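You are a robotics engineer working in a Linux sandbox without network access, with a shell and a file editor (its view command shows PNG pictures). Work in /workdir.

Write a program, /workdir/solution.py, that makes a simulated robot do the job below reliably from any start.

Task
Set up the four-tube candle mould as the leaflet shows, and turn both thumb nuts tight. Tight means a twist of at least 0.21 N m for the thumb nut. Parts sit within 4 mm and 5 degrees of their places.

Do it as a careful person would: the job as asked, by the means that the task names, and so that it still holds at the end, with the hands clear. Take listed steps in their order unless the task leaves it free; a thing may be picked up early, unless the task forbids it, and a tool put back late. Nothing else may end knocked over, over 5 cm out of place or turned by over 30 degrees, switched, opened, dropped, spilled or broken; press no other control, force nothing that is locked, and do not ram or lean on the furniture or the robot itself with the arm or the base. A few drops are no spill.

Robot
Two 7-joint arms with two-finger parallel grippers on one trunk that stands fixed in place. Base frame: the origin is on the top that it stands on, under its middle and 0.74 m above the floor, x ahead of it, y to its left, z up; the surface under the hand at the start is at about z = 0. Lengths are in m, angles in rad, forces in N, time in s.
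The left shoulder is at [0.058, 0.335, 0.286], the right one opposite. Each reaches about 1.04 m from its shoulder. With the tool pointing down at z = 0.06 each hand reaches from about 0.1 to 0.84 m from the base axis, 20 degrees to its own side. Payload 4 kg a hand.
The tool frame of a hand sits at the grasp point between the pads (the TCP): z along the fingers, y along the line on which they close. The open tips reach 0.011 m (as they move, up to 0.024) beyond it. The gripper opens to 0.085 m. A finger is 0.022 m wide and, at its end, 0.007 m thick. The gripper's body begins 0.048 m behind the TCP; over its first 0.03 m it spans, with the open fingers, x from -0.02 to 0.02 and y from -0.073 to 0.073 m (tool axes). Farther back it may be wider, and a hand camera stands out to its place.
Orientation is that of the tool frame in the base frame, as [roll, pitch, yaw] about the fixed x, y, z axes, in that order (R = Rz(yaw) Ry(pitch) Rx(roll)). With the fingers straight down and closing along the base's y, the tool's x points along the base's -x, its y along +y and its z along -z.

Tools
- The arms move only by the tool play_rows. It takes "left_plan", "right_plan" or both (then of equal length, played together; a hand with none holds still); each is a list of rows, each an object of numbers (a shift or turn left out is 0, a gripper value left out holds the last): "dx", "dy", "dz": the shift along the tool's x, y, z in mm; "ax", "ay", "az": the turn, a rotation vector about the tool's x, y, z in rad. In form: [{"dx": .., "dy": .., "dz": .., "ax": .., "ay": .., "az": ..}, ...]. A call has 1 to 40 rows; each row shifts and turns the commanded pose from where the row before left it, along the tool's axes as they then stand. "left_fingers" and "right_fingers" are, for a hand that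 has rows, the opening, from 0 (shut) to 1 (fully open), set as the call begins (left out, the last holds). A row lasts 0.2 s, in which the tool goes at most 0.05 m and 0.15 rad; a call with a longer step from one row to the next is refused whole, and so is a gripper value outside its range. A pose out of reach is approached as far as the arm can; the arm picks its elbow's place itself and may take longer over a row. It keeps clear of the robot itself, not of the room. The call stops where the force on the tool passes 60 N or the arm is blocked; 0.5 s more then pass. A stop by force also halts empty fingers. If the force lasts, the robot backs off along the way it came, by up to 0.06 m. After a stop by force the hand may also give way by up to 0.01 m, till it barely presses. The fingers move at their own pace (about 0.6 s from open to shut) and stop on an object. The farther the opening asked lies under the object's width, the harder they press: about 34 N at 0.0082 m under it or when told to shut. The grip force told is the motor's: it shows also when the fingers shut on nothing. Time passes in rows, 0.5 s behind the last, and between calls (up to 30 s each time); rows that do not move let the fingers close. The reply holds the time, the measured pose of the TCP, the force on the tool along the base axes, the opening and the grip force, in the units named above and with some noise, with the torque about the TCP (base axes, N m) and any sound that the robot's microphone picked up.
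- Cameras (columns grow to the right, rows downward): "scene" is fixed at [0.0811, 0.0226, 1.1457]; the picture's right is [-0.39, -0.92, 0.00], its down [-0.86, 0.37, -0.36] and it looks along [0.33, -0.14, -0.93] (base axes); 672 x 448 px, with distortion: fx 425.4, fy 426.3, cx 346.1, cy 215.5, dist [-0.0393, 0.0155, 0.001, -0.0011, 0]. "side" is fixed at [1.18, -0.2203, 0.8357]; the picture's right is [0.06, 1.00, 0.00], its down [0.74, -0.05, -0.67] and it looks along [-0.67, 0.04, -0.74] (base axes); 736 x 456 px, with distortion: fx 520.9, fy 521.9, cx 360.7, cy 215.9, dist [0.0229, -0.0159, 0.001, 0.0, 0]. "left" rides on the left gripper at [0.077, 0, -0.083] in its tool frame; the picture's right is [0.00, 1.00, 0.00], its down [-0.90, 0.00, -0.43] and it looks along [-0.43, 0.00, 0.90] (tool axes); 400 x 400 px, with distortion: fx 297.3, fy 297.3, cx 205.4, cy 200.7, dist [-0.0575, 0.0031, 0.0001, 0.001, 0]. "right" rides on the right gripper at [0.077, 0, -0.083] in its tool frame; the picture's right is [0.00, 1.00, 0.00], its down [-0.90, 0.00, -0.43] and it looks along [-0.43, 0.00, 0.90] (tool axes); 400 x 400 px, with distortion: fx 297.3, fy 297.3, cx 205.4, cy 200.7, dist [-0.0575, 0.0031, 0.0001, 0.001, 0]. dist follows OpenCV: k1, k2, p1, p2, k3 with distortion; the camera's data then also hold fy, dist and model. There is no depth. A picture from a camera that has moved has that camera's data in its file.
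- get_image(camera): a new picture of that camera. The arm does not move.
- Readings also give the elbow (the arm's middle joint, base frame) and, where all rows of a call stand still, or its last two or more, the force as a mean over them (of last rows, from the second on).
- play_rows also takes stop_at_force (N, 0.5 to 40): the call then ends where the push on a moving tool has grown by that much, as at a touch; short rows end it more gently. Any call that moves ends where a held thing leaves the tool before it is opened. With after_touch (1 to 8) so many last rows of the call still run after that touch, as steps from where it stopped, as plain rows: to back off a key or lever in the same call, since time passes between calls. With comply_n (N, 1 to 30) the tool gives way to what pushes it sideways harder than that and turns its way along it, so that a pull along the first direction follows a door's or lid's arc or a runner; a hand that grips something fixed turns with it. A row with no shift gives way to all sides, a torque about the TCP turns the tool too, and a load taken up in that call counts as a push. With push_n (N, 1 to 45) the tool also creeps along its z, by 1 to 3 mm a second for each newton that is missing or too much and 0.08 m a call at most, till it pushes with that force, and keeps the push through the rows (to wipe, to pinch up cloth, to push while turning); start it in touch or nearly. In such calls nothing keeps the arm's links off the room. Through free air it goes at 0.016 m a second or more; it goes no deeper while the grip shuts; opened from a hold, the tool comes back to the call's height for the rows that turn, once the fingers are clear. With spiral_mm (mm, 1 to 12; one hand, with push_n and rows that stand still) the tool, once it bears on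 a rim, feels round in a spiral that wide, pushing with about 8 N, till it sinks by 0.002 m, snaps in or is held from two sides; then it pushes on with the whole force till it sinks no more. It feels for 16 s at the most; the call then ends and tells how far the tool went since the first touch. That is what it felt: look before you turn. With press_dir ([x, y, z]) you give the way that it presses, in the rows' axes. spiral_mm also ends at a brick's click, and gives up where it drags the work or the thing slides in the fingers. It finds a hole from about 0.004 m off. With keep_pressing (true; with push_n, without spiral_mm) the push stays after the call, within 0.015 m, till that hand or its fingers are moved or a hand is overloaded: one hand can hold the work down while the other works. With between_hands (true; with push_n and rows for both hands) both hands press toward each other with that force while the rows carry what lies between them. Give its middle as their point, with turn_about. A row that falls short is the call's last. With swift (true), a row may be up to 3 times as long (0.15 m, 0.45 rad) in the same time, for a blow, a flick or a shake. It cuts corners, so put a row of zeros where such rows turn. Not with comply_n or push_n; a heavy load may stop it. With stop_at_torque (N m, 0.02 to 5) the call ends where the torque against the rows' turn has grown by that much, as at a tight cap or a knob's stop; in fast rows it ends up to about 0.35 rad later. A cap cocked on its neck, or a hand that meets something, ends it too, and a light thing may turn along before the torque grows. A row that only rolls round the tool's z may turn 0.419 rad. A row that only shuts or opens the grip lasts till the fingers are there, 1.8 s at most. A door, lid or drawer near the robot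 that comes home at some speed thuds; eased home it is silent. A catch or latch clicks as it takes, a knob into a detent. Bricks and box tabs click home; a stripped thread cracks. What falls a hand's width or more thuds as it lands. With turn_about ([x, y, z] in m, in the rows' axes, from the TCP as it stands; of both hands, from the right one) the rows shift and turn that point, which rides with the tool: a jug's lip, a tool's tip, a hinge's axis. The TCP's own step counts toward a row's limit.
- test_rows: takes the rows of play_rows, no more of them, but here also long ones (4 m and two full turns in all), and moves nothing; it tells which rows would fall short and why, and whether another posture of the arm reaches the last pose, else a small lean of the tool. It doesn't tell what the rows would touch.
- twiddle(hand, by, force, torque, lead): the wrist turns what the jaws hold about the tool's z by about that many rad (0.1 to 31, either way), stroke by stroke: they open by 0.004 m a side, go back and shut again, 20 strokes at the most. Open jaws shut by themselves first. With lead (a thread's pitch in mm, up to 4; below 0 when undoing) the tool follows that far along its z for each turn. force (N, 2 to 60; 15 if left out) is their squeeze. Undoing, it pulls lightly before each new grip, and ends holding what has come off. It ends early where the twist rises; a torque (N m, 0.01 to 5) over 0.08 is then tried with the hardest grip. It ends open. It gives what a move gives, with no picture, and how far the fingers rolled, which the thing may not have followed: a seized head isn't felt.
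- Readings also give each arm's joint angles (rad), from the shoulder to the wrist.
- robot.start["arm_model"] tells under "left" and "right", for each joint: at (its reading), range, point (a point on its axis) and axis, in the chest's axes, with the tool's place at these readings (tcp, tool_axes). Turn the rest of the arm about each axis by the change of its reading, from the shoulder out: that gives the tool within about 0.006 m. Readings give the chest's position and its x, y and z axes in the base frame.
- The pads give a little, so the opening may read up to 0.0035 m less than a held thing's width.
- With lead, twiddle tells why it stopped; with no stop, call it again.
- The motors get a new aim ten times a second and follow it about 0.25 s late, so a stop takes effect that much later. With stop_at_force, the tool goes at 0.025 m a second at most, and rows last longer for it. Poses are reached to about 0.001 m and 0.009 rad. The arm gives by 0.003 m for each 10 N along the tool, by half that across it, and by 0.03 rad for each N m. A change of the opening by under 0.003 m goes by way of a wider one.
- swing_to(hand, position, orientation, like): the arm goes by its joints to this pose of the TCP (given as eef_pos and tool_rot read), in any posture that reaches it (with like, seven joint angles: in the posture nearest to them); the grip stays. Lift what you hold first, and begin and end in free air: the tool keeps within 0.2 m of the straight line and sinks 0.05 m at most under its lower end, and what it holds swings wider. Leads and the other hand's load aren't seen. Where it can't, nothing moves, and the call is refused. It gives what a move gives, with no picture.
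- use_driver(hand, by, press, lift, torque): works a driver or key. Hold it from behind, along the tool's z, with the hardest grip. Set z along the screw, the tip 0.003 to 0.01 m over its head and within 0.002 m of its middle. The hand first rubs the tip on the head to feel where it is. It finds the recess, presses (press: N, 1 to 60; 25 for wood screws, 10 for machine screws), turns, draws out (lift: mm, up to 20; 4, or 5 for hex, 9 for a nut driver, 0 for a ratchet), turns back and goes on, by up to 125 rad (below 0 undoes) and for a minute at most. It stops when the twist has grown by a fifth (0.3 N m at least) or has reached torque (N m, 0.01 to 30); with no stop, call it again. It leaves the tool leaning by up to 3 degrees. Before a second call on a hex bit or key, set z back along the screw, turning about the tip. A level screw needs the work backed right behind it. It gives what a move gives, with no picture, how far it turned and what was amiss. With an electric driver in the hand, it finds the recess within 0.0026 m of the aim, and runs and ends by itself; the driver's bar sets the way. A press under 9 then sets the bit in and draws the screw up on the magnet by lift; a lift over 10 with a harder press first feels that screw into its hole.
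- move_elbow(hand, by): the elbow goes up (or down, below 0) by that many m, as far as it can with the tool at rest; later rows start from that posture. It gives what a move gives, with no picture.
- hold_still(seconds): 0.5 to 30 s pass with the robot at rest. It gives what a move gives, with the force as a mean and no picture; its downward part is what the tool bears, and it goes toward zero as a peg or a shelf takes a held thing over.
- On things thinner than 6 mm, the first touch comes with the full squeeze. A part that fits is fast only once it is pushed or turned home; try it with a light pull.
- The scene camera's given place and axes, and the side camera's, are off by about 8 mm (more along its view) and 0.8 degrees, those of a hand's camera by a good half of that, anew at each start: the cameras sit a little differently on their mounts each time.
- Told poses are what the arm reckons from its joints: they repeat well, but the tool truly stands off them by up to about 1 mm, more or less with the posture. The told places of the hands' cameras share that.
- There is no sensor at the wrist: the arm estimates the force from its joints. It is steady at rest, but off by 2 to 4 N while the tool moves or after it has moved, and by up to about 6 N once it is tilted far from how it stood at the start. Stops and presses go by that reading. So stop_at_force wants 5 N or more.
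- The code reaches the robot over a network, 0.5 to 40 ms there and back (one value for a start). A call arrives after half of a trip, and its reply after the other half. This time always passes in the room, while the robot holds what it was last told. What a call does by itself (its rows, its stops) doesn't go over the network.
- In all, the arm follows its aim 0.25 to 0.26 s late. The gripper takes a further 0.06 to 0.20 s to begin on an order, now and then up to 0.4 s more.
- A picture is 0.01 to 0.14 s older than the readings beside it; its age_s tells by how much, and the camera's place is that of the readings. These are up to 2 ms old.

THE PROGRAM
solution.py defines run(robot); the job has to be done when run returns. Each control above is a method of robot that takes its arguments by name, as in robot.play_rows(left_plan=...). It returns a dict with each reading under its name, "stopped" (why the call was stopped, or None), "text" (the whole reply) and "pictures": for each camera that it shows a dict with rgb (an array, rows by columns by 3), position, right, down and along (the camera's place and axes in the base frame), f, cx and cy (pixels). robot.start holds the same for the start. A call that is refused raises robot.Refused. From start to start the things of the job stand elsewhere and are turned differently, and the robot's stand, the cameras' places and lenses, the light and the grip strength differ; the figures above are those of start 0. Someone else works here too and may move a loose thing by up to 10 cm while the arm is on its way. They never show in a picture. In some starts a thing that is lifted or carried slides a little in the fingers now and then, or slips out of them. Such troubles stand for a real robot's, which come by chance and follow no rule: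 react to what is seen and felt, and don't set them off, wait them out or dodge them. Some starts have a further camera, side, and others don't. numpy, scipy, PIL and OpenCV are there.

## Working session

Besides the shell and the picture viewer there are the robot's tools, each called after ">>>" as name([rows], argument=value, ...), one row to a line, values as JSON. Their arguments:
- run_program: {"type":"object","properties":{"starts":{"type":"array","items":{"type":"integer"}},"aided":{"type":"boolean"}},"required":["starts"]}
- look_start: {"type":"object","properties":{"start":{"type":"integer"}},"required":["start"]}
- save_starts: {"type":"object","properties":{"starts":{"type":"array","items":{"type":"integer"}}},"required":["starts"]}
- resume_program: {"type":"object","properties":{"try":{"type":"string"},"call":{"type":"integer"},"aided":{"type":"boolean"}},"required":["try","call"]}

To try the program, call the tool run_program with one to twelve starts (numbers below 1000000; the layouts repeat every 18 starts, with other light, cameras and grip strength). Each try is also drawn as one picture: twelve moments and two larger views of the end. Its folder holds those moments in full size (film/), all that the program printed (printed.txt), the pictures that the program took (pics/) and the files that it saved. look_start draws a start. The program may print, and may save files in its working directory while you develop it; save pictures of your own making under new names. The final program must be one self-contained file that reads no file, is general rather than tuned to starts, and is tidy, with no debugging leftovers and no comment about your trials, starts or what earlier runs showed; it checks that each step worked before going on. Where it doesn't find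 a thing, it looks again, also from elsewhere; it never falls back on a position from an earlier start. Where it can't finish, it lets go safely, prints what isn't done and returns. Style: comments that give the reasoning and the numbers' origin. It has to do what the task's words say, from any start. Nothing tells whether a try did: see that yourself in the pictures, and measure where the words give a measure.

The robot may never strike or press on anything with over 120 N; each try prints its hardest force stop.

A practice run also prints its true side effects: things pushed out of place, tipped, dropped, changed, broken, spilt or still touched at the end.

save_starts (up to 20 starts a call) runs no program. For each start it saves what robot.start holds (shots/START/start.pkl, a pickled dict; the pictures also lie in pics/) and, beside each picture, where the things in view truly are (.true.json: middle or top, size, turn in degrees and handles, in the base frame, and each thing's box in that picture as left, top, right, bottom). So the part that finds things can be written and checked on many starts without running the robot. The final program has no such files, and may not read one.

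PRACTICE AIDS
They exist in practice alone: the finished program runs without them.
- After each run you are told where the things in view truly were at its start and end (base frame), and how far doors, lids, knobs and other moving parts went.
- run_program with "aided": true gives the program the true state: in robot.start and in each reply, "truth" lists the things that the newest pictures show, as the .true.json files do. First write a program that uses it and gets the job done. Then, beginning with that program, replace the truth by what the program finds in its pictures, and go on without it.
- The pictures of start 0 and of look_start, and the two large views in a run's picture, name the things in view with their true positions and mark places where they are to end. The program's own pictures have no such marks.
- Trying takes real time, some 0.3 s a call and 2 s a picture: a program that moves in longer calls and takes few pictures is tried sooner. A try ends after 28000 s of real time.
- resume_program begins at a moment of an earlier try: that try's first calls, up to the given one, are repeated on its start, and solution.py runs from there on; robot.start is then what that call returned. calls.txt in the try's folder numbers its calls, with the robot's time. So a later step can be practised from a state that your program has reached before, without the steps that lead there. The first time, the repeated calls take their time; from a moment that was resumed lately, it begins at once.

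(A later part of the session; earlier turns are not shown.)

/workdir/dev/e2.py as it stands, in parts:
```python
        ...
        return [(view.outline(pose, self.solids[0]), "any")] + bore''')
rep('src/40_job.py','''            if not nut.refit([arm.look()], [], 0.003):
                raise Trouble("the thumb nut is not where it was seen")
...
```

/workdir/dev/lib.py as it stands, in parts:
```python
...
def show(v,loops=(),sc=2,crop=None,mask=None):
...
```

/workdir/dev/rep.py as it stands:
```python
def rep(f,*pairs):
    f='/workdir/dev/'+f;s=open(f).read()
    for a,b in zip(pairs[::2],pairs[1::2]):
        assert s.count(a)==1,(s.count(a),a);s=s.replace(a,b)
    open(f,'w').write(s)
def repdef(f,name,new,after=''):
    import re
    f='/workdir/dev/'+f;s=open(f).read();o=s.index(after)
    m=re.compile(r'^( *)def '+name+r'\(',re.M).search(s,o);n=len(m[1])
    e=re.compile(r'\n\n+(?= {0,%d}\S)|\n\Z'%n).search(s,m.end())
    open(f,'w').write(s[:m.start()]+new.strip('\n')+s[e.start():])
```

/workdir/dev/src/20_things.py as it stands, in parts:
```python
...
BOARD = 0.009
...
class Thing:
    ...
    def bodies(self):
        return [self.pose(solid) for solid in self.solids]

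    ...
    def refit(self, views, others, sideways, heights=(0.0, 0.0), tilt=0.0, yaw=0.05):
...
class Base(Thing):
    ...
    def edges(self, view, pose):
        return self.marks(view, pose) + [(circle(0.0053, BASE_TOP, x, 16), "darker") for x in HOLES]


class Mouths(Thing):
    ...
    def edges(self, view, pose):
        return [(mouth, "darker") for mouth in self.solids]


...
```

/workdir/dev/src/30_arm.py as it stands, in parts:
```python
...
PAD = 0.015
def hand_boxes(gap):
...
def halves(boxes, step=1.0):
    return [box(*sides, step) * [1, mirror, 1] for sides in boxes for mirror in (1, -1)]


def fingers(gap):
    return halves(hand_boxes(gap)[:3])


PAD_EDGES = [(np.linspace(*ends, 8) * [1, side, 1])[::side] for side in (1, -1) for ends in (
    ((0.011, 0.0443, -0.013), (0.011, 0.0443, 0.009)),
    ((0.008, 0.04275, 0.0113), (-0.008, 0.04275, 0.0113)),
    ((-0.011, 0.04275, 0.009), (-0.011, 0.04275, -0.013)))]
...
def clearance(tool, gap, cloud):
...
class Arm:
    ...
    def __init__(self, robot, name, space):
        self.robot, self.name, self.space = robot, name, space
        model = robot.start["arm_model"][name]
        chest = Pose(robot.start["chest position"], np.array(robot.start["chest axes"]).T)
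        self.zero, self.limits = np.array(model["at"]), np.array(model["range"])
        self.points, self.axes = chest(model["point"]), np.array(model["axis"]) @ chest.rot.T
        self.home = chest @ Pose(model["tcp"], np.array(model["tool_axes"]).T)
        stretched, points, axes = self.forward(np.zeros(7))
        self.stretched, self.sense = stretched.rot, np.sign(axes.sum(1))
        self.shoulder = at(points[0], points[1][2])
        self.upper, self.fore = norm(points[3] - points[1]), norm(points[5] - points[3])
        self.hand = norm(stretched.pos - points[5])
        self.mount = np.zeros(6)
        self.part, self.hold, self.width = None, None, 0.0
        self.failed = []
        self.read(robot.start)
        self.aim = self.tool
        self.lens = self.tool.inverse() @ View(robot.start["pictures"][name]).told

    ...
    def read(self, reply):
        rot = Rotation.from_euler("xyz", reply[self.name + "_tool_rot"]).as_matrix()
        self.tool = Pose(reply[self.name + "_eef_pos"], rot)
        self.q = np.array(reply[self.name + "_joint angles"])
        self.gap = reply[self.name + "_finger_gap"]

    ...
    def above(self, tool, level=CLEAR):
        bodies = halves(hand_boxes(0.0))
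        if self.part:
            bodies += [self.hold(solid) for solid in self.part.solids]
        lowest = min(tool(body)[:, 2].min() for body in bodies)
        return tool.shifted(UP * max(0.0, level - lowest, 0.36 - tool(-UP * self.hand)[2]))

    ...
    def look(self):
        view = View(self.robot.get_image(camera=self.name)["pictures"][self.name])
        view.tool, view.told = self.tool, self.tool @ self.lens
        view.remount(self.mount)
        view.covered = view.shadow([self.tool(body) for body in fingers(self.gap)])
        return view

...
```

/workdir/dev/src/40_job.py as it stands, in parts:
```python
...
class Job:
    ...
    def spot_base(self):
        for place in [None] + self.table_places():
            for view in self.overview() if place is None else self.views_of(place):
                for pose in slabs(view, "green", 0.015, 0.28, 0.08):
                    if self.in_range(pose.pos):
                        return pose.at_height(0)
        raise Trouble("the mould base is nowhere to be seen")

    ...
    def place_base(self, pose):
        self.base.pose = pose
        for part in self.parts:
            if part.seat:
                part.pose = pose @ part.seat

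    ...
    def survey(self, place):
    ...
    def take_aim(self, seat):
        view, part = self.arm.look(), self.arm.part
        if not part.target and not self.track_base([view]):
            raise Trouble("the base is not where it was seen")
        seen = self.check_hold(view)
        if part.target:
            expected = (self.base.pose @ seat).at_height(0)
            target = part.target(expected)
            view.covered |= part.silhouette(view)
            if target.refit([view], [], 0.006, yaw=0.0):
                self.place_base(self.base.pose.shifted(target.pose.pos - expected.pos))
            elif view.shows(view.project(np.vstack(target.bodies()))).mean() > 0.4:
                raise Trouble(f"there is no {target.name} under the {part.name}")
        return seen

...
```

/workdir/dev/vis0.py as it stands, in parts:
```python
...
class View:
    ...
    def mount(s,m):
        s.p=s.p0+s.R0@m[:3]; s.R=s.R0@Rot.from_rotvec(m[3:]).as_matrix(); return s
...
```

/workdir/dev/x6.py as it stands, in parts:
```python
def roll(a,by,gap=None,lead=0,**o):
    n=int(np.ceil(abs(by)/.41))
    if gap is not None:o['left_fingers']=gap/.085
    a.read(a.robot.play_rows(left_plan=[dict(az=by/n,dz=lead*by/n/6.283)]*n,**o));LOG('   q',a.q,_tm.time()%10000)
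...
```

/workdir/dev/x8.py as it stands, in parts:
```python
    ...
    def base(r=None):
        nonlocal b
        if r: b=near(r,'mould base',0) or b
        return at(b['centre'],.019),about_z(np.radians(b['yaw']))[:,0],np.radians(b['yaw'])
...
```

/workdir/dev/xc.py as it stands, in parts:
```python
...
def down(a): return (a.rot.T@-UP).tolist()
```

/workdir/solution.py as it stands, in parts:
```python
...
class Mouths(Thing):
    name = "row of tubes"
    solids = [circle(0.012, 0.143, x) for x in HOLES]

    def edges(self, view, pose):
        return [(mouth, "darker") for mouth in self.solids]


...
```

```bash
cd /workdir/dev; export OMP_NUM_THREADS=1; python - <<'E'
from rep import *
rep('src/40_job.py','''            if target.refit([view], [], 0.006, yaw=0.0):
                self.place_base(self.base.pose.shifted(target.pose.pos - expected.pos))
            elif view.shows(view.project(np.vstack(target.bodies()))).mean() > 0.4:
''','''            in_sight = view.shows(view.project(np.vstack(target.bodies()))).mean()
            if in_sight > 0.15 and target.refit([view], [], 0.006, yaw=0.0):
                self.place_base(self.base.pose.shifted(target.pose.pos - expected.pos))
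            elif in_sight > 0.4:
''')
E
rm -rf src_bare; cp -r src src_bare
cat > same.py <<'E'
# which functions differ between two source folders, comments and docstrings aside
import ast,sys,glob,difflib
def load(d):
    t=ast.parse(''.join(open(f).read() for f in sorted(glob.glob(d+'/*.py'))));o={}
    for n in ast.walk(t):
        if isinstance(n,(ast.Module,ast.ClassDef,ast.FunctionDef)) and ast.get_docstring(n): n.body=n.body[1:] or [ast.Pass()]
    def add(n,p):
        if isinstance(n,ast.ClassDef):
            for m in n.body: add(m,('Job' if n.name in('Bench','Hands') else n.name)+'.')
        elif isinstance(n,ast.FunctionDef): o[p+n.name]=ast.unparse(n)
        else: o[p+ast.unparse(n)]=''
    for n in t.body: add(n,'')
    return o
a,b=load(sys.argv[1]),load('src')
for k in a:
    if k not in b: print('GONE',k[:150])
    elif a[k]!=b[k]: print('DIFF',k);print('\n'.join(l[:170] for l in difflib.unified_diff(a[k].split('\n'),b[k].split('\n'),n=0,lineterm='') if l[:2] not in('--','++','@@')))
for k in b:
    if k not in a: print('NEW',k[:150])
E
cat > src/00_geometry.py <<'E'
"""Set up the four-tube candle mould and turn both thumb nuts tight.

The leaflet's order: four wick pins into the holes of the base, four tubes over the pins, two spacer sleeves
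over the studs, the top plate with its pan upward, two thumb nuts with the boss downward.

The fixed cameras are off by a centimetre or more on the table, so they only tell where to look. Everything is
measured with the hand cameras, which are first calibrated on the mould's base, by fitting the known outline of
a part to its edges in the pictures. Each part is looked at again just before it is gripped, measured in the hand,
lowered by feel and inspected once it is let go. Whatever goes wrong raises Trouble, which has one remedy: put
down what is held, look at everything again and go on from what is really there.

Lengths are in m, angles in rad, forces in N. The sizes of the parts are measured on the parts, their colours on
pictures of them; the figures for the robot come from its description or are measured on it.
"""
from contextlib import suppress
from itertools import chain, product

import cv2
import numpy as np
from scipy.spatial.transform import Rotation


class Trouble(Exception):
    """A step did not turn out as it should."""


class Refusal(Trouble):
    """The robot refused a move, so nothing has moved."""


# ---------------------------------------------------------------------------------------------------- geometry

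UP = np.array([0.0, 0.0, 1.0])


def turn(rotvec):
    return cv2.Rodrigues(np.asarray(rotvec, float))[0]


def turn_of(matrix):
    return Rotation.from_matrix(matrix).as_rotvec()


def about_z(angle):
    return turn(UP * angle)


def heading(vector):
    return float(np.arctan2(vector[1], vector[0]))


def wrap(angle, period=2 * np.pi):
    return (angle + period / 2) % period - period / 2


def norm(vector):
    return float(np.linalg.norm(vector))


def unit(vector):
    return vector / (np.linalg.norm(vector, axis=-1, keepdims=True) + 1e-12)


def at(xy, z):
    return np.array([xy[0], xy[1], z], float)


def apart(a, b):
    """The distance of two points as seen from above."""
    return float(np.hypot(a[0] - b[0], a[1] - b[1]))


def onto(a, b):
    """The shortest rotation that takes direction a to direction b."""
    axis = np.cross(a, b)
    return turn(unit(axis) * np.arctan2(norm(axis), a @ b))


def attitude(azimuth, lean=0.0):
    """A tool with the fingers down and its x (the camera's side) toward azimuth; lean tips the fingers that way."""
    return about_z(azimuth) @ turn([0, -lean, 0]) @ np.diag([1.0, -1.0, -1.0])


class Pose:
    """A rigid frame. Calling it takes points out of the frame; @ chains two frames."""

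    def __init__(self, pos, rot=np.eye(3)):
        self.pos, self.rot = np.array(pos, float), rot

    def __call__(self, points):
        return np.asarray(points) @ self.rot.T + self.pos

    def __matmul__(self, other):
        return Pose(self(other.pos), self.rot @ other.rot)

    def inverse(self):
        return Pose(-self.pos @ self.rot, self.rot.T)

    def shifted(self, by):
        return Pose(self.pos + by, self.rot)

    def at_height(self, z):
        return Pose(at(self.pos, z), self.rot)

    def nudged(self, by, pivot=0.0):
        """Shifted by by[:3] and turned by by[3:6] about the point that lies `pivot` up its own z."""
        rot = turn(by[3:6]) @ self.rot
        return Pose(self.pos + by[:3] + (self.axis - rot[:, 2]) * pivot, rot)

    @property
    def axis(self):
        return self.rot[:, 2]

    @property
    def tilt(self):
        return float(np.arccos(np.clip(self.rot[2, 2], -1, 1)))

    @property
    def yaw(self):
        return heading(self.rot[:, 0])


def ticks(low, high, step):
    """From low to high, both included, in equal steps no longer than `step`."""
    return np.linspace(low, high, int(np.ceil((high - low) / step)) + 1)


def circle(radius, z, x=0.0, n=36):
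    angle = np.arange(n) * 2 * np.pi / n
    return np.stack([x + radius * np.cos(angle), radius * np.sin(angle), np.full(n, z)], 1)


def drum(radius, low, high, x=0.0):
    """Points on the wall of an upright cylinder."""
    return np.vstack([circle(radius, z, x) for z in ticks(low, high, 0.01)])


def box(xs, ys, zs, step=1.0):
    """A lattice of points that fills a box; with no step, only its corners."""
    return np.stack(np.meshgrid(*[ticks(*ends, step) for ends in (xs, ys, zs)]), -1).reshape(-1, 3)


def stretches(loop, keep):
    """The unbroken pieces of a closed line of points for which `keep` holds."""
    order = np.roll(np.arange(len(loop)), -keep.argmin())
    pieces = np.split(order, np.flatnonzero(np.diff(keep[order])) + 1)
    return [loop[piece] for piece in pieces if keep[piece[0]] and len(piece) > 2]
E
cat > src/10_vision.py <<'E'


# ---------------------------------------------------------------------------------------------------- pictures

WOOD = np.array([172, 135, 87], np.float32)  # the table top's colour, to which every picture is balanced
GAMMA = 1.5  # undoes the camera's tone curve, so that a blurred edge lies half way up its slope
BLEED = 0.5  # px by which blur may make all outlines of a thing look wider or narrower


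def balanced(rgb):
    """The picture with less grain, and with brightness and colour cast evened out by the wood that it shows."""
    rgb = cv2.GaussianBlur(np.asarray(rgb, np.float32), (0, 0), 0.6) + 6  # the offset steadies ratios in the dark
    pixels = rgb[::3, ::3].reshape(-1, 3)
    red, green, blue = np.log(pixels / WOOD).T
    # Wood is what comes within a camera's cast (15 %) and exposure (a factor of 1.8) of its colour.
    wood = pixels[(abs(red - green) < 0.14) & (abs(blue - green) < 0.15) & (abs(green) < 0.6)]
    return rgb * WOOD / np.median(wood, 0) if len(wood) > 0.03 * len(pixels) else rgb


def colour_maps(rgb):
    """Named maps of a balanced picture: one for each material, and one for each kind of edge."""
    red, green, blue = np.moveaxis(rgb, 2, 0)
    # Colour ratios don't change with shade. Wood lies at r, b = 0.24, -0.44, bare metal at 0.04, -0.04. Each term
    # is a straight border between two materials in that plane, scaled to rise from 0 to 1 across their gap.
    r, b = np.log(red / green), np.log(blue / green)
    materials = {
        "green": np.minimum(-r - 0.55 * b, 0.1 - r) / 0.2 - 0.3,
        "red": (r + 0.55 * b) / 0.4 - 0.1,
        "blue": np.minimum(b + 0.14, 0.04 - r) / 0.12,
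        "brass": np.min([-b - 1.6 * r, -2 * b - 0.5, 4 * r], 0) / 0.24 - 0.35,
        "wood": np.min([r - 0.08, 0.5 - r, -0.2 - b, 0.75 + b], 0) / 0.1,
        "grey": np.min([r + 0.06, 0.24 - r, 0.32 + b, (green - 85) / 400], 0) / 0.07,
        "black": (100 - rgb.max(2)) / 35,
    }
    maps = {name: np.clip(share, 0, 1) for name, share in materials.items()}
    # The edge maps fall by about 1 from inside a thing to outside. Most are linear in the light, which is what blur
    # mixes. "redder" is nil for wood (172 / 135 = 1.27) however it is shaded. "thinner" shows what is narrower
    # than 4 px, and "faint" is the least step that is more than grain.
    light = (rgb / 135) ** GAMMA * (135 / GAMMA)
    red, green, blue = np.moveaxis(light, 2, 0)
    redder = (red - 1.27 ** GAMMA * green) / 40
    broad = cv2.medianBlur(rgb.clip(0, 255).astype(np.uint8), 9)
    maps.update(greener=(0.8 ** GAMMA * green - red) / 40, redder=redder, unred=-redder,
                unyellow=(1.2 * blue - green) / 40, brassier=-b - 1.6 * r,
                greyer=-4 * np.clip(np.hypot(r - 0.04, b + 0.04), 0.06, 0.3), hue=4 * np.dstack([r, b]),
                lighter=green / 50, darker=-green / 50, any=light / 80,
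                thinner=np.linalg.norm(rgb - broad, axis=2) / 20, faint=0.02 + green / 1000)
    return maps


class View:
    """One picture with its camera."""

    def __init__(self, picture):
        self.lens = np.array([[picture["f"], 0, picture["cx"]],
                              [0, picture.get("fy", picture["f"]), picture["cy"]], [0, 0, 1.0]])
        self.dist = np.array(picture.get("dist", np.zeros(5)), float)
        axes = np.array([picture["right"], picture["down"], picture["along"]]).T
        self.told = self.camera = Pose(picture["position"], Rotation.from_matrix(axes).as_matrix())
        self.tool = None  # the tool's pose, for a hand camera
        self.rgb = balanced(picture["rgb"])
        self.maps = colour_maps(self.rgb)
        self.covered = np.zeros(self.rgb.shape[:2], np.uint8)  # what the hand itself hides

    def remount(self, mount):
        """Correct the camera's told pose by a shift and a turn in its own axes."""
        self.camera = self.told @ Pose(mount[:3], turn(mount[3:]))

    def project(self, points):
        """Pixels of points. The lens model is capped so that points far out of view don't fold back into it."""
        local = (np.asarray(points) - self.camera.pos) @ self.camera.rot
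        depth = np.maximum(local[..., 2], 1e-3)
        x, y = local[..., 0] / depth, local[..., 1] / depth
        k1, k2, p1, p2, k3 = self.dist
        rr = np.minimum(x * x + y * y, 1.5)
        gain = 1 + rr * (k1 + rr * (k2 + rr * k3)) + 2 * np.clip(p1 * y + p2 * x, -0.01, 0.01)
        return np.stack([x * gain + p2 * rr, y * gain + p1 * rr], -1) * np.diag(self.lens)[:2] + self.lens[:2, 2]

    def on_level(self, pixels, z):
        """Where the rays of the pixels reach the height z."""
        flat = cv2.undistortPoints(np.asarray(pixels, float).reshape(-1, 1, 2), self.lens, self.dist)[:, 0]
        rays = unit(np.column_stack([flat, np.ones(len(flat))]) @ self.camera.rot.T)
        return self.camera.pos + rays * (z - self.camera.pos[2]) / np.minimum(rays[:, 2:], -0.05)

    def sample(self, name, pixels):
        image, grid = self.maps[name], np.asarray(pixels, np.float32)
        values = cv2.remap(image, grid.reshape(len(grid), -1, 2), None, cv2.INTER_LINEAR,
                           borderMode=cv2.BORDER_REPLICATE)
        return values.reshape(grid.shape[:-1] + image.shape[2:])

    def shadow(self, solids):
        """The pixels that convex solids take up, with a margin of 2 px for blur."""
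        mask = np.zeros_like(self.covered)
        for solid in solids:
            hull = cv2.convexHull(np.clip(self.project(solid), -8000, 8000).round().astype(np.int32))
            cv2.fillConvexPoly(mask, hull, 1)
        return cv2.dilate(mask, np.ones((5, 5), np.uint8))

    def shows(self, pixels, hidden=0):
        """Which pixels lie in the picture, neither behind the hand nor in the mask `hidden`."""
        height, width = self.covered.shape
        u, v = np.moveaxis(np.asarray(pixels).round().astype(int), -1, 0)
        inside = (u > 2) & (u < width - 3) & (v > 2) & (v < height - 3)
        return inside & ((self.covered | hidden)[v.clip(0, height - 1), u.clip(0, width - 1)] == 0)

    def outline(self, pose, solid):
        """The points of a convex solid, in its own frame, that make its silhouette: one every 3 px."""
        pixels = self.project(pose(solid)).astype(np.float32)
        hull = cv2.convexHull(pixels, clockwise=True, returnPoints=False)[:, 0]
        hull = np.append(hull, hull[0])
        way = np.append(0, np.cumsum(np.linalg.norm(np.diff(pixels[hull], axis=0), axis=1)))
        marks = np.linspace(0, way[-1], int(np.clip(way[-1] / 3, 24, 200)), endpoint=False)
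        return np.stack([np.interp(marks, way, coordinate) for coordinate in solid[hull].T], 1)

    def match(self, pose, edge, name, reach, hidden):
        """Find the steepest fall of a map within `reach` px across each point of an edge.

        Returns a function that tells for any pose by how many px the edge's points miss these falls.
        """
        pixels = self.project(pose(edge))
        along = unit(np.gradient(pixels, axis=0))
        outward = np.stack([-along[:, 1], along[:, 0]], 1)
        steps = np.arange(-reach - 1.5, reach + 1.6, 0.25)
        profile = self.sample(name, pixels[:, None] + outward[:, None] * steps[:, None])
        fall, steps = profile[:, :-8] - profile[:, 8:], steps[4:-4]  # over 2 px, the width of the blur
        if fall.ndim == 3:
            fall = np.linalg.norm(fall, axis=2)
        rows, best = np.arange(len(edge)), fall[:, 2:-2].argmax(1) + 2
        before, peak, after = fall[rows, best - 2], fall[rows, best], fall[rows, best + 2]
        vertex = 0.25 * (before - after) / np.minimum(before + after - 2 * peak, -1e-6)  # of a parabola
        offset = steps[best] + np.clip(vertex, -0.5, 0.5)
        good = (hidden is None or self.shows(pixels, hidden)) & (peak > self.sample("faint", pixels))
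        found = (pixels + outward * offset[:, None])[good]
        return lambda pose: ((self.project(pose(edge[good])) - found) * outward[good]).sum(1)

    def agreement(self, points, name, shifts, hidden):
        """For each shift of an edge: the sum of its points' scores, and how many of them are in sight.

        A point scores 1 where the map falls across the edge and not along it, whatever the contrast.
        """
        along = unit(np.gradient(self.project(points), axis=0))
        outward = along[:, ::-1] * [-1, 1]
        pixels = self.project(points + shifts[:, None])
        across, beside = [self.sample(name, pixels - way) - self.sample(name, pixels + way) for way in (outward, along)]
        if across.ndim == 3:
            across, beside = np.linalg.norm(across, axis=2), np.linalg.norm(beside, axis=2)
        score = (across * abs(across) - beside ** 2) / (across ** 2 + beside ** 2 + self.sample("faint", pixels) ** 2)
        shown = self.shows(pixels, hidden)
        return np.array([(np.maximum(score, -0.3) * shown).sum(1), shown.sum(1)])

    def patches(self, name, z):
        """Length, width, area and pose of each patch of a material, taken to lie at the height z."""
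        mask = ((self.maps[name] > 0.5) & (self.covered == 0)).astype(np.uint8)
        mask = cv2.morphologyEx(mask, cv2.MORPH_CLOSE, np.ones((3, 3), np.uint8))
        for contour in cv2.findContours(mask, cv2.RETR_EXTERNAL, cv2.CHAIN_APPROX_NONE)[0]:
            if len(contour) >= 10:
                flat = self.on_level(contour, z)[:, :2].astype(np.float32)
                middle, (length, width), angle = cv2.minAreaRect(flat)
                if length < width:
                    length, width, angle = width, length, angle + 90
                yield length, width, cv2.contourArea(flat), Pose(at(middle, z), about_z(np.radians(angle)))


def solve(residuals, x, slack, scale):
    """Least squares that discounts misses beyond twice `scale` and expects each unknown within its `slack` of 0."""
    for _ in range(2):
        now = residuals(x)
        jacobian = np.stack([(residuals(x + step) - now) * 1e3 for step in np.diag(slack) * 1e-3], 1)
        change = np.zeros(len(x))
        for _ in range(5):
            weight = 1 / (scale ** 2 + (now + jacobian @ change) ** 2 / 4)
            normal = jacobian.T @ (jacobian * weight[:, None]) + np.eye(len(x))
            change = -np.linalg.solve(normal, jacobian.T @ (weight * now) + x / slack)
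        x = x + change * slack
    return x


def fit(views, edges, pose, slack, reaches, solids, pivot=0.0, shift=0.0, mount=None):
    """Move a thing's pose till its edges lie on those in the views, searching ever less far (`reaches`, in px).

    The unknowns are a shift, a turn and the bleed. `solids` are what may hide the thing. Given `mount`, the hand
    camera's mount is fitted into it as well; the pads of the open fingers then serve as a near target.
    """
    slack = np.maximum([*slack, BLEED if mount is None else 0.1], 1e-7)
    x = np.zeros(len(slack))
    x[:3] = shift
    masks = [view.shadow(solids) for view in views]

    def residuals(x):
        if mount is not None:
            mount[:] = x[6:12]
            for view in views:
                view.remount(mount)
        moved = pose.nudged(x, pivot)
        return np.concatenate([misses(moved) for misses in matches] + [misses(tool) for tool, misses in pads]) + x[-1]

    for reach in reaches:
        now = pose.nudged(x, pivot)
        matches = [view.match(now, edge, name, reach, hidden)
                   for view, hidden in zip(views, masks) for edge, name in edges(view, now)]
        pads = [(view.tool, view.match(view.tool, edge, "darker", 2 * reach - 1.5, None))
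                for view in views for edge in PAD_EDGES if mount is not None]
        x = solve(residuals, x, slack, max(0.3, reach / 5))  # a sharp edge is placed to about 0.3 px
        residuals(x)  # leaves the mount at its solution
    return pose.nudged(x, pivot)


def support(views, edges, pose, solids, shifts=np.zeros((1, 3))):
    """How well the views bear out a thing at each shift of a pose, from 0 to 1.

    The worst view or kind of edge counts as much as all together, since a chance match holds in only some. One
    with few points in sight (against 6) is drawn toward the whole.
    """
    sums = {}
    for view in views:
        hidden = view.shadow(solids)
        for edge, name in edges(view, pose):
            agreement = view.agreement(pose(edge), name, shifts, hidden)
            for key in (None, view, name):
                sums[key] = sums.get(key, 0) + agreement
    total, count = sums.pop(None)
    whole = np.maximum(total, 0) / np.maximum(count, 8)
    scores = np.array([(np.maximum(total, 0) + 6 * whole) / (count + 6) for total, count in sums.values()])
    return np.sqrt(scores.min(0) * scores.mean(0))


class Survey:
    """Several views of one place, laid over each other as plans: only what is at a plan's height coincides."""

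    CELL, HALF = 0.0015, 0.27  # a pixel, and about half a picture, of a hand camera from 0.44 m

    def __init__(self, views, middle):
        self.views, self.middle = views, middle
        span = np.arange(-self.HALF, self.HALF, self.CELL)
        self.grid = np.stack(np.meshgrid(span, span, [0.0]), -1)[:, :, 0] + at(middle, 0)
        self.pixels = {}

    def covers(self, point):
        return apart(point, self.middle) < self.HALF and all(view.shows(view.project(point)) for view in self.views)

    def plans(self, name, z):
        """A map as each view shows it at the height z."""
        if z not in self.pixels:
            self.pixels[z] = [view.project(self.grid + UP * z) for view in self.views]
        return np.array([view.sample(name, pixels) * view.shows(pixels)
                         for view, pixels in zip(self.views, self.pixels[z])])

    def mean(self, plan, inside, size):
        """The mean of a plan over the shape inside(x, y) about each cell."""
        span = np.arange(-int(size / self.CELL), int(size / self.CELL) + 1) * self.CELL
        kernel = inside(*np.meshgrid(span, span)).astype(np.float32)
        return cv2.filter2D(plan, -1, kernel / kernel.sum(), borderType=cv2.BORDER_CONSTANT)

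    def ring(self, plan, inner, outer):
        return self.mean(plan, lambda x, y: (np.hypot(x, y) >= inner) & (np.hypot(x, y) <= outer), outer)

    def peaks(self, score, least, spacing, most=8):
        score = score.astype(np.float32)
        for _ in range(most):
            _, best, _, (column, row) = cv2.minMaxLoc(score)
            if best < least:
                return
            cv2.circle(score, (column, row), int(spacing / self.CELL), -np.inf, -1)
            yield row, column

    def spots(self, score, least, spacing=0.022):
        return [self.grid[cell] for cell in self.peaks(score, least, spacing)]

    def middle_of(self, name, point, radius):
        """Where the views' rays to the middle of a material's patch near a point come closest."""
        normal, right = np.eye(3) * 1e-4, point * 1e-4
        for view in self.views:
            patch = box((-radius, radius), (-radius, radius), (0, 0), self.CELL) + point
            share = view.sample(name, view.project(patch)) + 1e-3
            ray = unit(share @ patch / share.sum() - view.camera.pos)
            across = (np.eye(3) - np.outer(ray, ray)) * share.mean() ** 2
            normal, right = normal + across, right + across @ view.camera.pos
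        return np.linalg.solve(normal, right)

    def bar_score(self, plan, angle, radius, length):
        """How far a plan is high in a bar about each cell and low to both its sides and beyond its ends."""
        c, s, half = np.cos(angle), np.sin(angle), length / 2

        def strip(side, start, end):
            return self.mean(plan, lambda x, y: (start <= abs(c * x + s * y)) & (abs(c * x + s * y) < end)
                             & (abs((c * y - s * x) / radius - side) < 0.7), half + 0.015)

        left, bar, right = [strip(side, 0.0, half) for side in (-2, 0, 2)]
        return bar - 0.75 * np.maximum(left, right) - 0.25 * strip(0, half + 0.002, half + 0.014)

    def bars(self, name, radius, length, levels=(0.02, 0.04), most=5):
        """Guesses for the middle of a long thing that lies or leans, with x along it."""
        angles = np.arange(24) * np.pi / 24
        for z in levels:
            plan = np.mean([view.sample(name, view.project(self.grid + UP * z)) for view in self.views], 0)
            scores = [self.bar_score(plan, angle, radius, length) for angle in angles]
            for cell in self.peaks(np.max(scores, 0), 0.15, 0.04, most):
                yaw = angles[np.argmax([score[cell] for score in scores])]
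                slope = np.arcsin(np.clip(2 * (z - 0.02) / length, 0, 0.7))  # with one end on the table
                for pitch in {0.0, slope, -slope}:
                    yield Pose(at(self.grid[cell], z - 0.004), about_z(yaw) @ turn([0, pitch, 0]))

    def clearings(self, radius):
        """Places on the table or on a board with nothing on them, and no edge, within a radius."""
        for name, z in (("wood", 0.0), ("blue", BOARD)):
            bare = (cv2.blur(self.plans(name, z).max(0), (3, 3)) > 0.5).astype(np.uint8)
            room = cv2.distanceTransform(np.pad(bare, 1), cv2.DIST_L2, 3)[1:-1, 1:-1] * self.CELL
            yield from (at(spot, z) for spot in self.spots(room, radius, 0.08)[:5])


class Space:
    """The air up to 0.3 m over the table, as far as the arms reach.

    A cell is free once a camera has seen the table, a board or a part through it. The leaflet, and anything else
    that stands about, thus stays in doubt and is kept clear of without being recognised.
    """

    CELL, CORNER, SHAPE = 0.02, np.array([-0.3, -1.1, 0.01]), (75, 110, 15)

    def __init__(self):
        self.cells = np.moveaxis(np.indices(self.SHAPE), 0, -1) * self.CELL + self.CORNER
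        self.free = np.zeros(self.SHAPE, bool)

    def carve(self, view):
        ground = np.max([view.maps[name] for name in ("wood", "blue", "green", "red", "brass")], 0) > 0.5
        size = int(0.07 * view.lens[0, 0] / view.camera.pos[2]) | 1  # wipes out what is no wider than a tube
        other = cv2.medianBlur((~ground).astype(np.uint8), size)
        self.free |= view.shows(view.project(self.cells), other)

    def doubt(self, points):
        """The share of the points that are not known to be in free air."""
        low = points[points[:, 2] < self.CELL * self.SHAPE[2]]
        cells = np.clip(((low - self.CORNER) / self.CELL).round().astype(int), 0, np.array(self.SHAPE) - 1)
        return (~self.free[tuple(cells.T)]).sum() / len(points)
E
python same.py src_bare | grep -e ^DIFF -e ^GONE -e ^NEW
```

```text
DIFF View.__init__
DIFF Survey.bars
NEW colour_maps
NEW Survey.bar_score
```

```bash
cd /workdir/dev; export OMP_NUM_THREADS=1; cat > src/20_things.py <<'E'


# --------------------------------------------------------------------------------------------------- the mould

HOLES = (-0.057, -0.019, 0.019, 0.057)  # along the base, from its middle
STUDS = (-0.118, 0.118)
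BASE_TOP = 0.019  # this and the following are heights over the table
STUD_TOP = 0.164
BOARD = 0.009  # the top of the blue boards on which the parts are kept
PERCH = 0.023  # the flange of a seated wick pin, on which its tube stands
CLEAR = 0.195  # loads are carried 3 cm over the studs, and no higher than need be, as they may slip
TALL = 0.29  # clears the standing leaflet (0.265)


class Thing:
    """Something of known shape. Its frame is at the middle of its foot, with z up as it sits in the mould.

    A subclass gives `solids` (convex clouds of points) and edges(view, pose): the lines of points that a view
    should show, each with the name of the map that falls outward across it.
    """

    name, solids, length, round = "", [], 0.0, False
    least = 0.45  # the support from which it counts as seen: about half of what a clean outline gets

    def __init__(self, pose):
        self.pose = pose
        self.seat = None  # its place in the base's frame, once it is known to sit there
        self.score = 0.0

    def bodies(self):
        return [self.pose(solid) for solid in self.solids]

    def lowest(self):
        return min(body[:, 2].min() for body in self.bodies())

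    def highest(self):
        return max(body[:, 2].max() for body in self.bodies())

    def middle(self):
        return self.pose(UP * self.length / 2)

    def marks(self, view, pose):
        """The edges by which it is recognised."""
        return self.edges(view, pose)

    def refit(self, views, others, sideways, heights=(0.0, 0.0), tilt=0.0, yaw=0.05):
        """Look for it within so much of its pose; if it is seen there, take the new pose and return True."""
        if not views:
            return False
        solids = [body for other in others if other is not self for body in other.bodies()
                  if body[:, 2].max() > self.lowest() + 0.004]
        # First the best of all shifts, in steps just under the blur's 2 px and with a slight liking for small ones.
        step = 1.8 * norm(self.middle() - views[0].camera.pos) / views[0].lens[0, 0]
        shifts = box((-sideways, sideways), (-sideways, sideways), np.divide(heights, 2), step) * [1, 1, 2]
        ranges = np.array([sideways, sideways, heights[1] - heights[0]]) + 1e-6
        scores = support(views, self.marks, self.pose, solids, shifts) - 0.06 * ((shifts / ranges) ** 2).sum(1)
        yaw = 0.0 if self.round and self.pose.tilt < 0.3 else yaw
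        reaches = (5, 4, 3, 2, 1.5) if tilt or yaw else (1.5, 1.5, 1.0)
        pose = fit(views, self.edges, self.pose, [*ranges / 4, tilt, tilt, yaw], reaches, solids,
                   self.length / 2, shifts[scores.argmax()])
        self.score = support(views, self.marks, pose, solids)[0]
        seen = self.score > min(self.least, Thing.least)
        if seen:
            self.pose = pose
        return seen


def slabs(view, colour, z, length, width):
    """The poses of the patches of about that size; side faces and a wrong z make a patch some cm larger."""
    return [pose for long, wide, area, pose in view.patches(colour, z)
            if -0.04 < long - length < 0.07 and abs(wide - width) < 0.03 and area > 0.5 * length * width]


class Base(Thing):
    name = "mould base"
    solids = [box((-0.14, 0.14), (-0.04, 0.04), (0, BASE_TOP), 0.0065)]
    solids += [drum(0.004, BASE_TOP, STUD_TOP, x) for x in STUDS]

    def marks(self, view, pose):
        return [(view.outline(pose, self.solids[0]), "greener")]

    def edges(self, view, pose):
        return self.marks(view, pose) + [(circle(0.0053, BASE_TOP, x, 16), "darker") for x in HOLES]


class Mouths(Thing):
    """The mouths of the four seated tubes, at which the plate is aimed through its holes."""

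    name = "row of tubes"
    solids = [circle(0.012, 0.143, x) for x in HOLES]

    def edges(self, view, pose):
        return [(mouth, "darker") for mouth in self.solids]


class Stud(Thing):
    """The end of a stud above the plate, at which a nut is aimed."""

    name = "stud"
    solids = [np.vstack([drum(0.004, 0.142, STUD_TOP - 0.001), circle(0.003, STUD_TOP)])]

    def edges(self, view, pose):
        return [(view.outline(pose, self.solids[0]), "any")]


class Peg(Thing):
    """The holder that is left on a board where a part stood; the fingers have to miss it."""

    solids = [drum(0.012, 0, 0.014)]


class Part(Thing):
    """A thing that has to be put into the mould.

    A subclass also gives its `colour`, its `seats`, its `width` between the fingers and the `opening` with which
    they come down, the heights at which it is held when it stands (`grip`) or lies (`waists`), the height of its
    foot just over whatever it goes into (`entry`), and guesses(survey) for where it stands.
    """

    round, reversible = True, False
    leans = (0.2, 0.3, 0.4, 0.5)  # of the hand, best first; it brings the camera nearer to straight above the part
    under = -0.002  # how far the finger tips may reach below it
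    sway = 0.0  # how far it may tip in the fingers
    slide = 0.032  # how far it may slide down in them
    high = 0.006  # stopped higher than this over its seat, it is not in
    play = 0.0013  # its room to each side in the seat
    push = 7  # N at which lowering it ends: clear of the 4 N that the force reading may be off
    target = None  # what it is aimed at, if not the base

    def skin(self):
        """Points at which its colour should show."""
        return self.pose(self.solids[0] * [0.7, 0.7, 1])

    def spine(self):
        return self.pose(UP * np.linspace(0.008, self.length - 0.004, 20)[:, None])

    def tint(self, views):
        """From 0 to 1, how far it looks right inside its outline. Metal mirrors, so a fifth of its colour will do."""
        return min(1.0, 5 * max(view.sample(self.colour, view.project(self.skin())).mean() for view in views))

    def fill(self, views):
        """The share of its length that has its colour in most views."""
        return np.median([view.sample(self.colour, view.project(self.spine())) for view in views], 0).mean()

    def facing(self, views, side, least):
        """The views that look onto its top (side 1) or its underside (side -1)."""
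        return [view for view in views if side * unit(view.camera.pos - self.pose.pos) @ self.pose.axis > least]

    def silhouette(self, view):
        return view.shadow(self.bodies())

    def settle(self):
        """Heights are seen to some 3 mm only: lift it out of the table, or rest it on the table or board it is near."""
        if self.reversible and not self.upright():
            ends = self.pose([[0, 0, 0], UP * self.length])
            ends[:, 2] = np.maximum(ends[:, 2], self.width / 2 * np.sin(self.pose.tilt))
            self.pose = Pose(ends[0], onto(UP, unit(ends[1] - ends[0])))
        for level in (0.0, BOARD):
            if abs(max(self.lowest(), 0.0) - level) < 0.0035:
                self.pose = self.pose.shifted(UP * (level - self.lowest()))

    def sits(self, seat):
        """A little stricter than the task's 4 mm and 5 degrees. It can't be too low, and a nut screws 8 mm down."""
        offset = self.pose.pos - seat.pos
        return norm(offset[:2]) < 0.0035 and -0.012 < offset[2] < min(self.high, 0.006) and self.pose.tilt < 0.07

    def refit_held(self, view):
        """Measure it in the hand. One view can't tell a slide from a shift, so the likelier slide is tried first."""
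        held = self.pose
        if self.slide and self.refit([view], [], 0.0, (-self.slide, 0.002)) and norm(self.pose.pos - held.pos) < 0.002:
            self.pose = held
        return self.refit([view], [], 0.003, tilt=self.sway)

    def excludes(self, other):
        """Whether both would take up the same room, other than as a tube does round a seated pin."""
        near = np.linalg.norm(self.spine()[:, None] - other.spine(), axis=2) < 0.015
        return (near[:2, :2].any() or near.any(1).mean() > 0.4) and (type(other) is type(self) or not other.seat)

    def covers(self, other):
        """Whether, of two seated parts, this one sits over the other."""
        x, _, z = self.seat.pos - other.seat.pos
        return z > 0 and abs(x) < sum(part.solids[0][:, 0].max() for part in (self, other))

    def upright(self):
        return self.pose.tilt < 0.5

    def spins(self):
        """The turns about its axis that change nothing."""
        count = 16 if self.round else 2
        return np.arange(count) * 2 * np.pi / count

    def ways(self):
        """Ways to take it: (its pose, the tool's rotation, the spot between the pads, a dislike)."""
        if self.upright():
            for lean, spin in product(self.leans, self.spins()):
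                yield self.pose, self.pose.rot @ attitude(spin, lean), UP * self.grip, 5 * abs(lean - self.leans[0])
            return
        # Lying, it is taken across its lower half, which leaves its head to the other hand.
        ends = [self.pose, self.pose @ Pose(UP * self.length, turn([np.pi, 0, 0]))][:1 + self.reversible]
        for pose, sense, lean, roll in product(ends, (1, -1), (0, 0.3, -0.3, 0.6, -0.6), self.spins()):
            rot = turn(pose.axis * roll) @ attitude(heading(pose.axis * sense), lean)
            if abs(rot[2, 1]) < 0.4 and rot[2, 2] < -0.7:  # fingers nearly level, tool within 45 degrees of down
                for height in self.waists:
                    yield pose, rot, UP * height, 6 * abs(rot[2, 1]) + 3 * abs(lean) + 30 * abs(height - self.waists[0])

    def jaws(self, grip):
        """The fingers' gap when they hold it, and when they come down."""
        return self.width, self.opening

    def grips(self):
        """Its pose, a grip (the tool's pose in its frame) and a dislike for each way, with the tips off the ground."""
        floor = self.lowest() - self.under
        for pose, rot, spot, dislike in self.ways():
            tool = Pose(pose(spot) - rot[:, 2] * PAD, rot)
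            tips = min(tool(body)[:, 2].min() for gap in self.jaws(pose.inverse() @ tool) for body in fingers(gap))
            yield pose, pose.inverse() @ tool.shifted(UP * max(0.0, floor - tips)), dislike

    def second_grips(self, grip):
        """Grips from its head end, with the fingers crosswise to those of the given one."""
        rots = [attitude(heading(grip.rot[:, 1] * side), self.leans[0]) for side in (1, -1)]
        return [Pose(UP * self.grip - rot[:, 2] * PAD, rot) for rot in rots]

    def counter_grips(self, grip):
        """The second grips that keep 5 mm from the first hand, also while that lets go."""
        hand = grip(np.vstack(halves(hand_boxes(self.jaws(grip)[0] + LOOSE), 0.008)))
        return (other for other in self.second_grips(grip) if clearance(other, self.width + WIDE, hand) > 0.005)

    @classmethod
    def fallen(cls, survey, places):
        """Guesses for where it lies after a fall or a knock; `places` are its vacant seats."""
        return []

    @classmethod
    def along(cls, bar):
        return bar @ Pose([-cls.length / 2, 0, 0], turn([0, np.pi / 2, 0]))


class Pin(Part):
    """A brass plug with a stub below it, which goes into the base, and a thin shaft above it."""

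    name, colour, length, width, opening = "wick pin", "brass", 0.144, 0.0032, 0.02
    seats = [Pose([x, 0, 0.009]) for x in HOLES]
    grip, waists, entry = 0.113, (0.05, 0.065, 0.08), 0.024
    slide, high = 0.0, 0.005  # its slide is felt, not seen: see Hands.gauge
    plug = np.vstack([drum(0.0141, 0.010, 0.014), circle(0.0095, 0.026)])
    solids = [plug, drum(0.0016, 0.026, 0.144), drum(0.004, 0, 0.01)]

    @property
    def least(self):
        return Thing.least if self.pose.tilt < 0.15 else 0.35  # a shaft of 2 px makes a poor outline

    def edges(self, view, pose):
        far = norm(view.camera.pos - pose.pos) > 0.22  # from there on the shaft is under 4 px wide
        edges = [(view.outline(pose, self.plug), "brassier" if far and pose.tilt > 0.5 else "any")]
        if pose.tilt > 0.15:
            edges.append((view.outline(pose, self.solids[1]), "thinner" if far else "any"))
        return edges

    def tint(self, views):
        # A plug that is cocked in its hole has much the same outline, so the shaft has to tell.
        leans = self.pose.tilt < 0.15 and self.shaft(views, self.pose(UP * 0.016))[2] < 0.985
        return 0.0 if leans else super().tint(views)

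    @staticmethod
    def shaft(views, plug):
        """The direction in which all views show a thin line leaving a plug; upright, unless another is clearer."""
        height = np.linspace(1, -0.35, 8000)  # directions 2 degrees apart, on a golden spiral
        azimuth = np.arange(len(height)) * np.pi * (3 - np.sqrt(5))
        axes = np.column_stack([*(np.sqrt(1 - height ** 2) * [np.cos(azimuth), np.sin(azimuth)]), height])
        contrast = np.ones(len(axes))
        for view in views:
            pixels = view.project(plug + axes[:, None] * np.linspace(0.03, 0.12, 15)[:, None])
            across = unit(pixels[:, -1:] - pixels[:, :1])[..., ::-1] * [-2.5, 2.5]
            left, right = [view.sample("any", pixels) - view.sample("any", pixels + side) for side in (across, -across)]
            ridge = np.sqrt(np.clip((left * right).sum(2), 0, 0.3 ** 2))
            contrast *= (ridge * view.shows(pixels)).mean(1) ** (1 / len(views))
        axis = axes[contrast.argmax()]
        return UP if axis[2] > 0.99 or contrast.max() < max(0.1, 1.5 * contrast[height > 0.998].max()) else axis

    @classmethod
    def guesses(cls, survey):
        for spot in survey.spots(survey.ring(survey.plans("brass", 0.024).mean(0), 0, 0.013), 0.22):
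            plug = survey.middle_of("brass", at(spot, 0.024), 0.02)
            axis = cls.shaft(survey.views, plug)
            yield Pose(plug - axis * 0.016, onto(UP, axis))


class Tube(Part):
    """Its polished wall mirrors what is round it, so from above it is known by its dark mouth in a bright rim."""

    name, colour, length, width, opening = "tube", "grey", 0.12, 0.027, 0.044
    seats = [Pose([x, 0, PERCH]) for x in HOLES]
    grip, waists, entry = 0.091, (0.05, 0.032, 0.015), 0.045
    solids = [drum(0.0135, 0, 0.12)]
    reversible, play = True, 0.003

    def skin(self):
        return self.pose(circle(0.0128, 0.12))

    def tint(self, views):
        return super().tint(views) if self.pose.tilt < 0.6 else self.fill(views)

    def edges(self, view, pose):
        if pose.tilt > 0.6:  # lying, its flanks mirror the table, and only the upper four fifths look grey
            return [(view.outline(pose, self.solids[0] * [0.8, 0.8, 1] + pose.rot[2] * 0.005), "hue")]
        if unit(view.camera.pos - pose(UP * 0.12)) @ pose.axis < 0.55:  # too slanting a view for the mouth
            return [(view.outline(pose, self.solids[0]), "any")]
        return [(circle(0.012, 0.12), "darker")]

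    @classmethod
    def guesses(cls, survey, level=BOARD / 2):
        mouths = [survey.ring(plan, 0.012, 0.0145) - survey.ring(plan, 0.005, 0.0105)
                  for plan in survey.plans("lighter", 0.12 + level)]
        return [Pose(at(spot, level)) for spot in survey.spots(np.min(mouths, 0), 0.5)]

    @classmethod
    def fallen(cls, survey, places):
        for pose in cls.guesses(survey, PERCH):
            yield pose
            mouth = pose(UP * cls.length)
            for place in places:  # knocked, it leans out of its seat by up to 30 degrees, held by the pin's stub
                if 0.01 < apart(mouth, place.pos) < 0.07:
                    yield Pose(mouth, onto(UP, unit(mouth - at(place.pos, 0.012)))) @ Pose(-UP * cls.length)
        yield from map(cls.along, survey.bars("greyer", 0.011, 0.12))


class Spacer(Part):
    name, colour, length, width, opening = "spacer sleeve", "black", 0.117, 0.019, 0.038
    seats = [Pose([x, 0, BASE_TOP]) for x in STUDS]
    grip, waists, entry = 0.091, (0.05, 0.032, 0.015), STUD_TOP + 0.008
    solids = [drum(0.0095, 0, 0.117)]
    leans = (0.2, 0.0, 0.35, -0.2, 0.5)
    reversible, sway, play, high, least = True, 0.02, 0.002, 0.012, 0.5
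    tint = Part.fill

    def edges(self, view, pose):
        # Its bore, black on black, shows only from close above.
        bore = [(circle(0.0052, 0.117), "darker")] if norm(view.camera.pos - pose(UP * 0.2)) < 0.08 else []
        return [(view.outline(pose, self.solids[0]), "darker")] + bore

    @classmethod
    def guesses(cls, survey, level=BOARD / 2):
        column = np.min([survey.plans("black", level + z) for z in (0.02, 0.06, 0.105)], (0, 1))
        return [Pose(at(spot, level)) for spot in survey.spots(survey.ring(column, 0, 0.008), 0.5)]

    @classmethod
    def fallen(cls, survey, places):
        return chain(cls.guesses(survey, PERCH), map(cls.along, survey.bars("black", 0.0095, 0.117)))


class Plate(Part):
    """A slab 6 mm thick with four holes for the tubes, and round these the rim of a pan."""

    name, colour, length, width, opening = "top plate", "red", 0.018, 0.052, 0.072
    seats = [Pose([0, 0, 0.136])]  # on the spacer sleeves
    entry = STUD_TOP + 0.01
    solids = [solid[(abs(solid[:, :2]) > [0.075, 0.025]).any(1)]  # without the pan's inside, which fingers may enter
              for solid in (box((-0.135, 0.135), (-0.026, 0.026), (0, 0.006), 0.01),
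                            box((-0.08, 0.08), (-0.026, 0.026), (0, 0.018), 0.01))]
    leans = (0.0, 0.08, -0.08, 0.18, -0.18, 0.3, -0.3)
    round, target, under, high, play = False, Mouths, 0.004, 0.0035, 0.0008
    push = 12  # it rubs on six things at once

    def edges(self, view, pose):
        eye = pose.inverse()(view.camera.pos)
        facing, edges = unit(eye)[2], []
        for x in HOLES if abs(facing) > 0.4 else ():
            # The view through a hole is bounded by its upper rim on one side and by its lower rim on the other.
            rim = circle(0.0148, 0, x)[::int(np.sign(facing))]
            rim[:, 2] = 0.006 * (((eye - rim) * (rim - [x, 0, 0]))[:, :2].sum(1) * facing > 0)
            edges.append((rim, "unred"))
        slab, pan = [view.outline(pose, solid) for solid in self.solids]
        outline = stretches(slab, abs(slab[:, 0]) > 0.095)
        if abs(facing) < 0.6:
            outline += stretches(pan, abs(pan[:, 0]) < 0.075)
        return edges + [(stretch, "redder") for stretch in outline]

    def walls(self, views, z):
        """How clearly each view shows a line across the plate at each end of the pan."""
        shifts = ticks(-0.006, 0.006, 0.001)[:, None] * self.pose.rot[:, 0]
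        walls = [self.pose(np.linspace((x, -0.02, z), (x, 0.02, z), 12)) for x in (-0.0785, 0.0785)]
        sums = [view.agreement(wall, "any", shifts, 0) for view, wall in product(views, walls)]
        return [total.max() / 12 for total, count in sums if count.min() == 12]

    def tint(self, views):
        # Only the pan's end walls tell the top from the underside: they score 0.9, a plain face 0.35.
        for z, side in ((0.0, -1), (0.018, 1)):
            walls = self.walls(self.facing(views, side, 0.5), z)
            if walls and (np.median(walls) > 0.62) != (side > 0):
                return 0.0
        return 1.0

    def excludes(self, other):
        return isinstance(other, Plate)

    def refit_held(self, view):
        return self.refit([view], [], 0.005, (-0.012, 0.006), 0.02, 0.0)

    def silhouette(self, view):
        return cv2.dilate((view.maps["red"] > 0.5).astype(np.uint8), np.ones((5, 5), np.uint8))

    def jaws(self, grip):
        return super().jaws(grip) if abs(grip.rot[1, 1]) > 0.7 else (0.0084, 0.028)

    def ways(self):
        """Across its width; with no room beside it, by the web between two holes; on edge, by that edge."""
        spots = ([0, 0, 0], [0, -0.021, 0.009], [0, 0, 0.005], [0, 0.021, 0.009])
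        for face, spin, lean, x in product(range(4), range(4), self.leans, (0.0, 0.038, -0.038)):
            rot = self.pose.rot @ turn([face * np.pi / 2, 0, 0]) @ attitude(spin * np.pi / 2, lean)
            if rot[2, 2] < -0.7 and not (spin % 2 and (face % 2 or abs(lean) > 0.1)):
                yield self.pose, rot, np.add(spots[face], [x, 0, 0]), 5 * abs(lean) + 100 * abs(x) + 6 * (spin % 2)

    def second_grips(self, grip):
        return [Pose([x, 0, PAD], attitude(spin)) for x, spin in product((0.0, 0.015, -0.015), self.spins())]

    @classmethod
    def guesses(cls, survey):
        for view in survey.views:  # on its rack, the slab's top is 0.025 m high
            yield from (pose.shifted(-UP * 0.006) for pose in slabs(view, "red", 0.025, 0.27, 0.052))

    @classmethod
    def fallen(cls, survey, places):
        for bar, roll in product(survey.bars("red", 0.026, 0.27, (0.012, 0.045, 0.09, 0.16), 1), range(8)):
            # None of these is quite level, because only a tilted guess has its tilt fitted.
            yield bar @ Pose(np.zeros(3), turn([0.11 + roll * np.pi / 4, 0, 0])) @ Pose(-UP * 0.006)


class Nut(Part):
    """A knurled disc 10 mm thick on a boss 5 mm high."""

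    name, colour, length, width, opening = "thumb nut", "brass", 0.015, 0.03, 0.046
    seats = [Pose([x, 0, 0.1495]) for x in STUDS]  # where it rests on the start of the thread
    grip, waists, entry = 0.010, (0.010,), STUD_TOP + 0.008
    solids = [np.vstack([drum(0.0146, 0.005, 0.015), circle(0.009, 0)])]
    leans = (0.0, -0.2, 0.2, -0.35, 0.35, -0.5, 0.5, -0.65)
    target, slide = Stud, 0.012
    turned = 0.0  # how far the fingers have rolled it

    def edges(self, view, pose):
        eye = pose.inverse()(view.camera.pos)
        raised, between_pads = pose.pos[2] > 0.1, norm(eye) < 0.14
        # On the mould it stands out from the red plate by its colour, and the stud fills its hole.
        edges = [(view.outline(pose, self.solids[0]), "brassier" if raised and not between_pads else "any")]
        if unit(eye)[2] > 0.3 and (between_pads or not raised):
            edges.append((circle(0.0044, 0.015), "unyellow" if raised else "darker"))
        if unit(eye)[2] < -0.3:
            edges.append((circle(0.0044, 0)[::-1], "darker"))
        return edges

    def faces_agree(self, views):
        """Whether the ring of the boss shows on what is taken for its underside, and not on its top."""
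        for z, side in ((0.0, -1), (0.015, 1)):
            total, count = sum((view.agreement(self.pose(circle(0.009, z)), "any", np.zeros((1, 3)), 0)[:, 0]
                                for view in self.facing(views, side, 0.3)), np.zeros(2))
            if count > 20 and (total / count > 0.16) != (side < 0):
                return False
        return True

    @staticmethod
    def attitudes(middle):
        """Poses about one middle: upright, tilted, on edge and upside down."""
        rings = [circle(np.sin(tilt), np.cos(tilt), n=count) for tilt, count in ((0.6, 5), (np.pi / 2, 8), (2.5, 5))]
        for axis in np.vstack([UP, *rings, [0.001, 0, -1]]):
            yield Pose(middle - axis * 0.009, onto(UP, axis))

    @classmethod
    def guesses(cls, survey):
        for spot in survey.spots(survey.ring(survey.plans("brass", 0.016).mean(0), 0.006, 0.014), 0.22):
            yield Pose(at(spot, BOARD / 2))

    @classmethod
    def fallen(cls, survey, places):
        for z in (0.016, 0.15):  # on the table, on the plate
            for spot in survey.spots(survey.ring(survey.plans("brass", z).min(0), 0, 0.014), 0.15):
                yield from cls.attitudes(survey.middle_of("brass", at(spot, z), 0.022))
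E
python same.py src_bare | grep -e ^DIFF -e ^GONE -e ^NEW
```

```text
DIFF View.__init__
DIFF Survey.bars
DIFF Thing.__init__
GONE Base.solids = [box((-0.14, 0.14), (-0.04, 0.04), (0, BASE_TOP), 0.0065)] + [drum(0.004, BASE_TOP, STUD_TOP, x) for x in STUDS]
DIFF Part.counter_grips
GONE Tube.seats = [Pose([x, 0, 0.023]) for x in HOLES]
GONE Plate.round, target, under, high, play, push = (False, Mouths, 0.004, 0.0035, 0.0008, 12)
GONE Nut.target, slide, turned = (Stud, 0.012, 0.0)
NEW colour_maps
NEW Survey.bar_score
NEW Base.solids = [box((-0.14, 0.14), (-0.04, 0.04), (0, BASE_TOP), 0.0065)]
NEW Base.solids += [drum(0.004, BASE_TOP, STUD_TOP, x) for x in STUDS]
NEW Tube.seats = [Pose([x, 0, PERCH]) for x in HOLES]
NEW Plate.round, target, under, high, play = (False, Mouths, 0.004, 0.0035, 0.0008)
NEW Plate.push = 12
NEW Nut.target, slide = (Stud, 0.012)
NEW Nut.turned = 0.0
```

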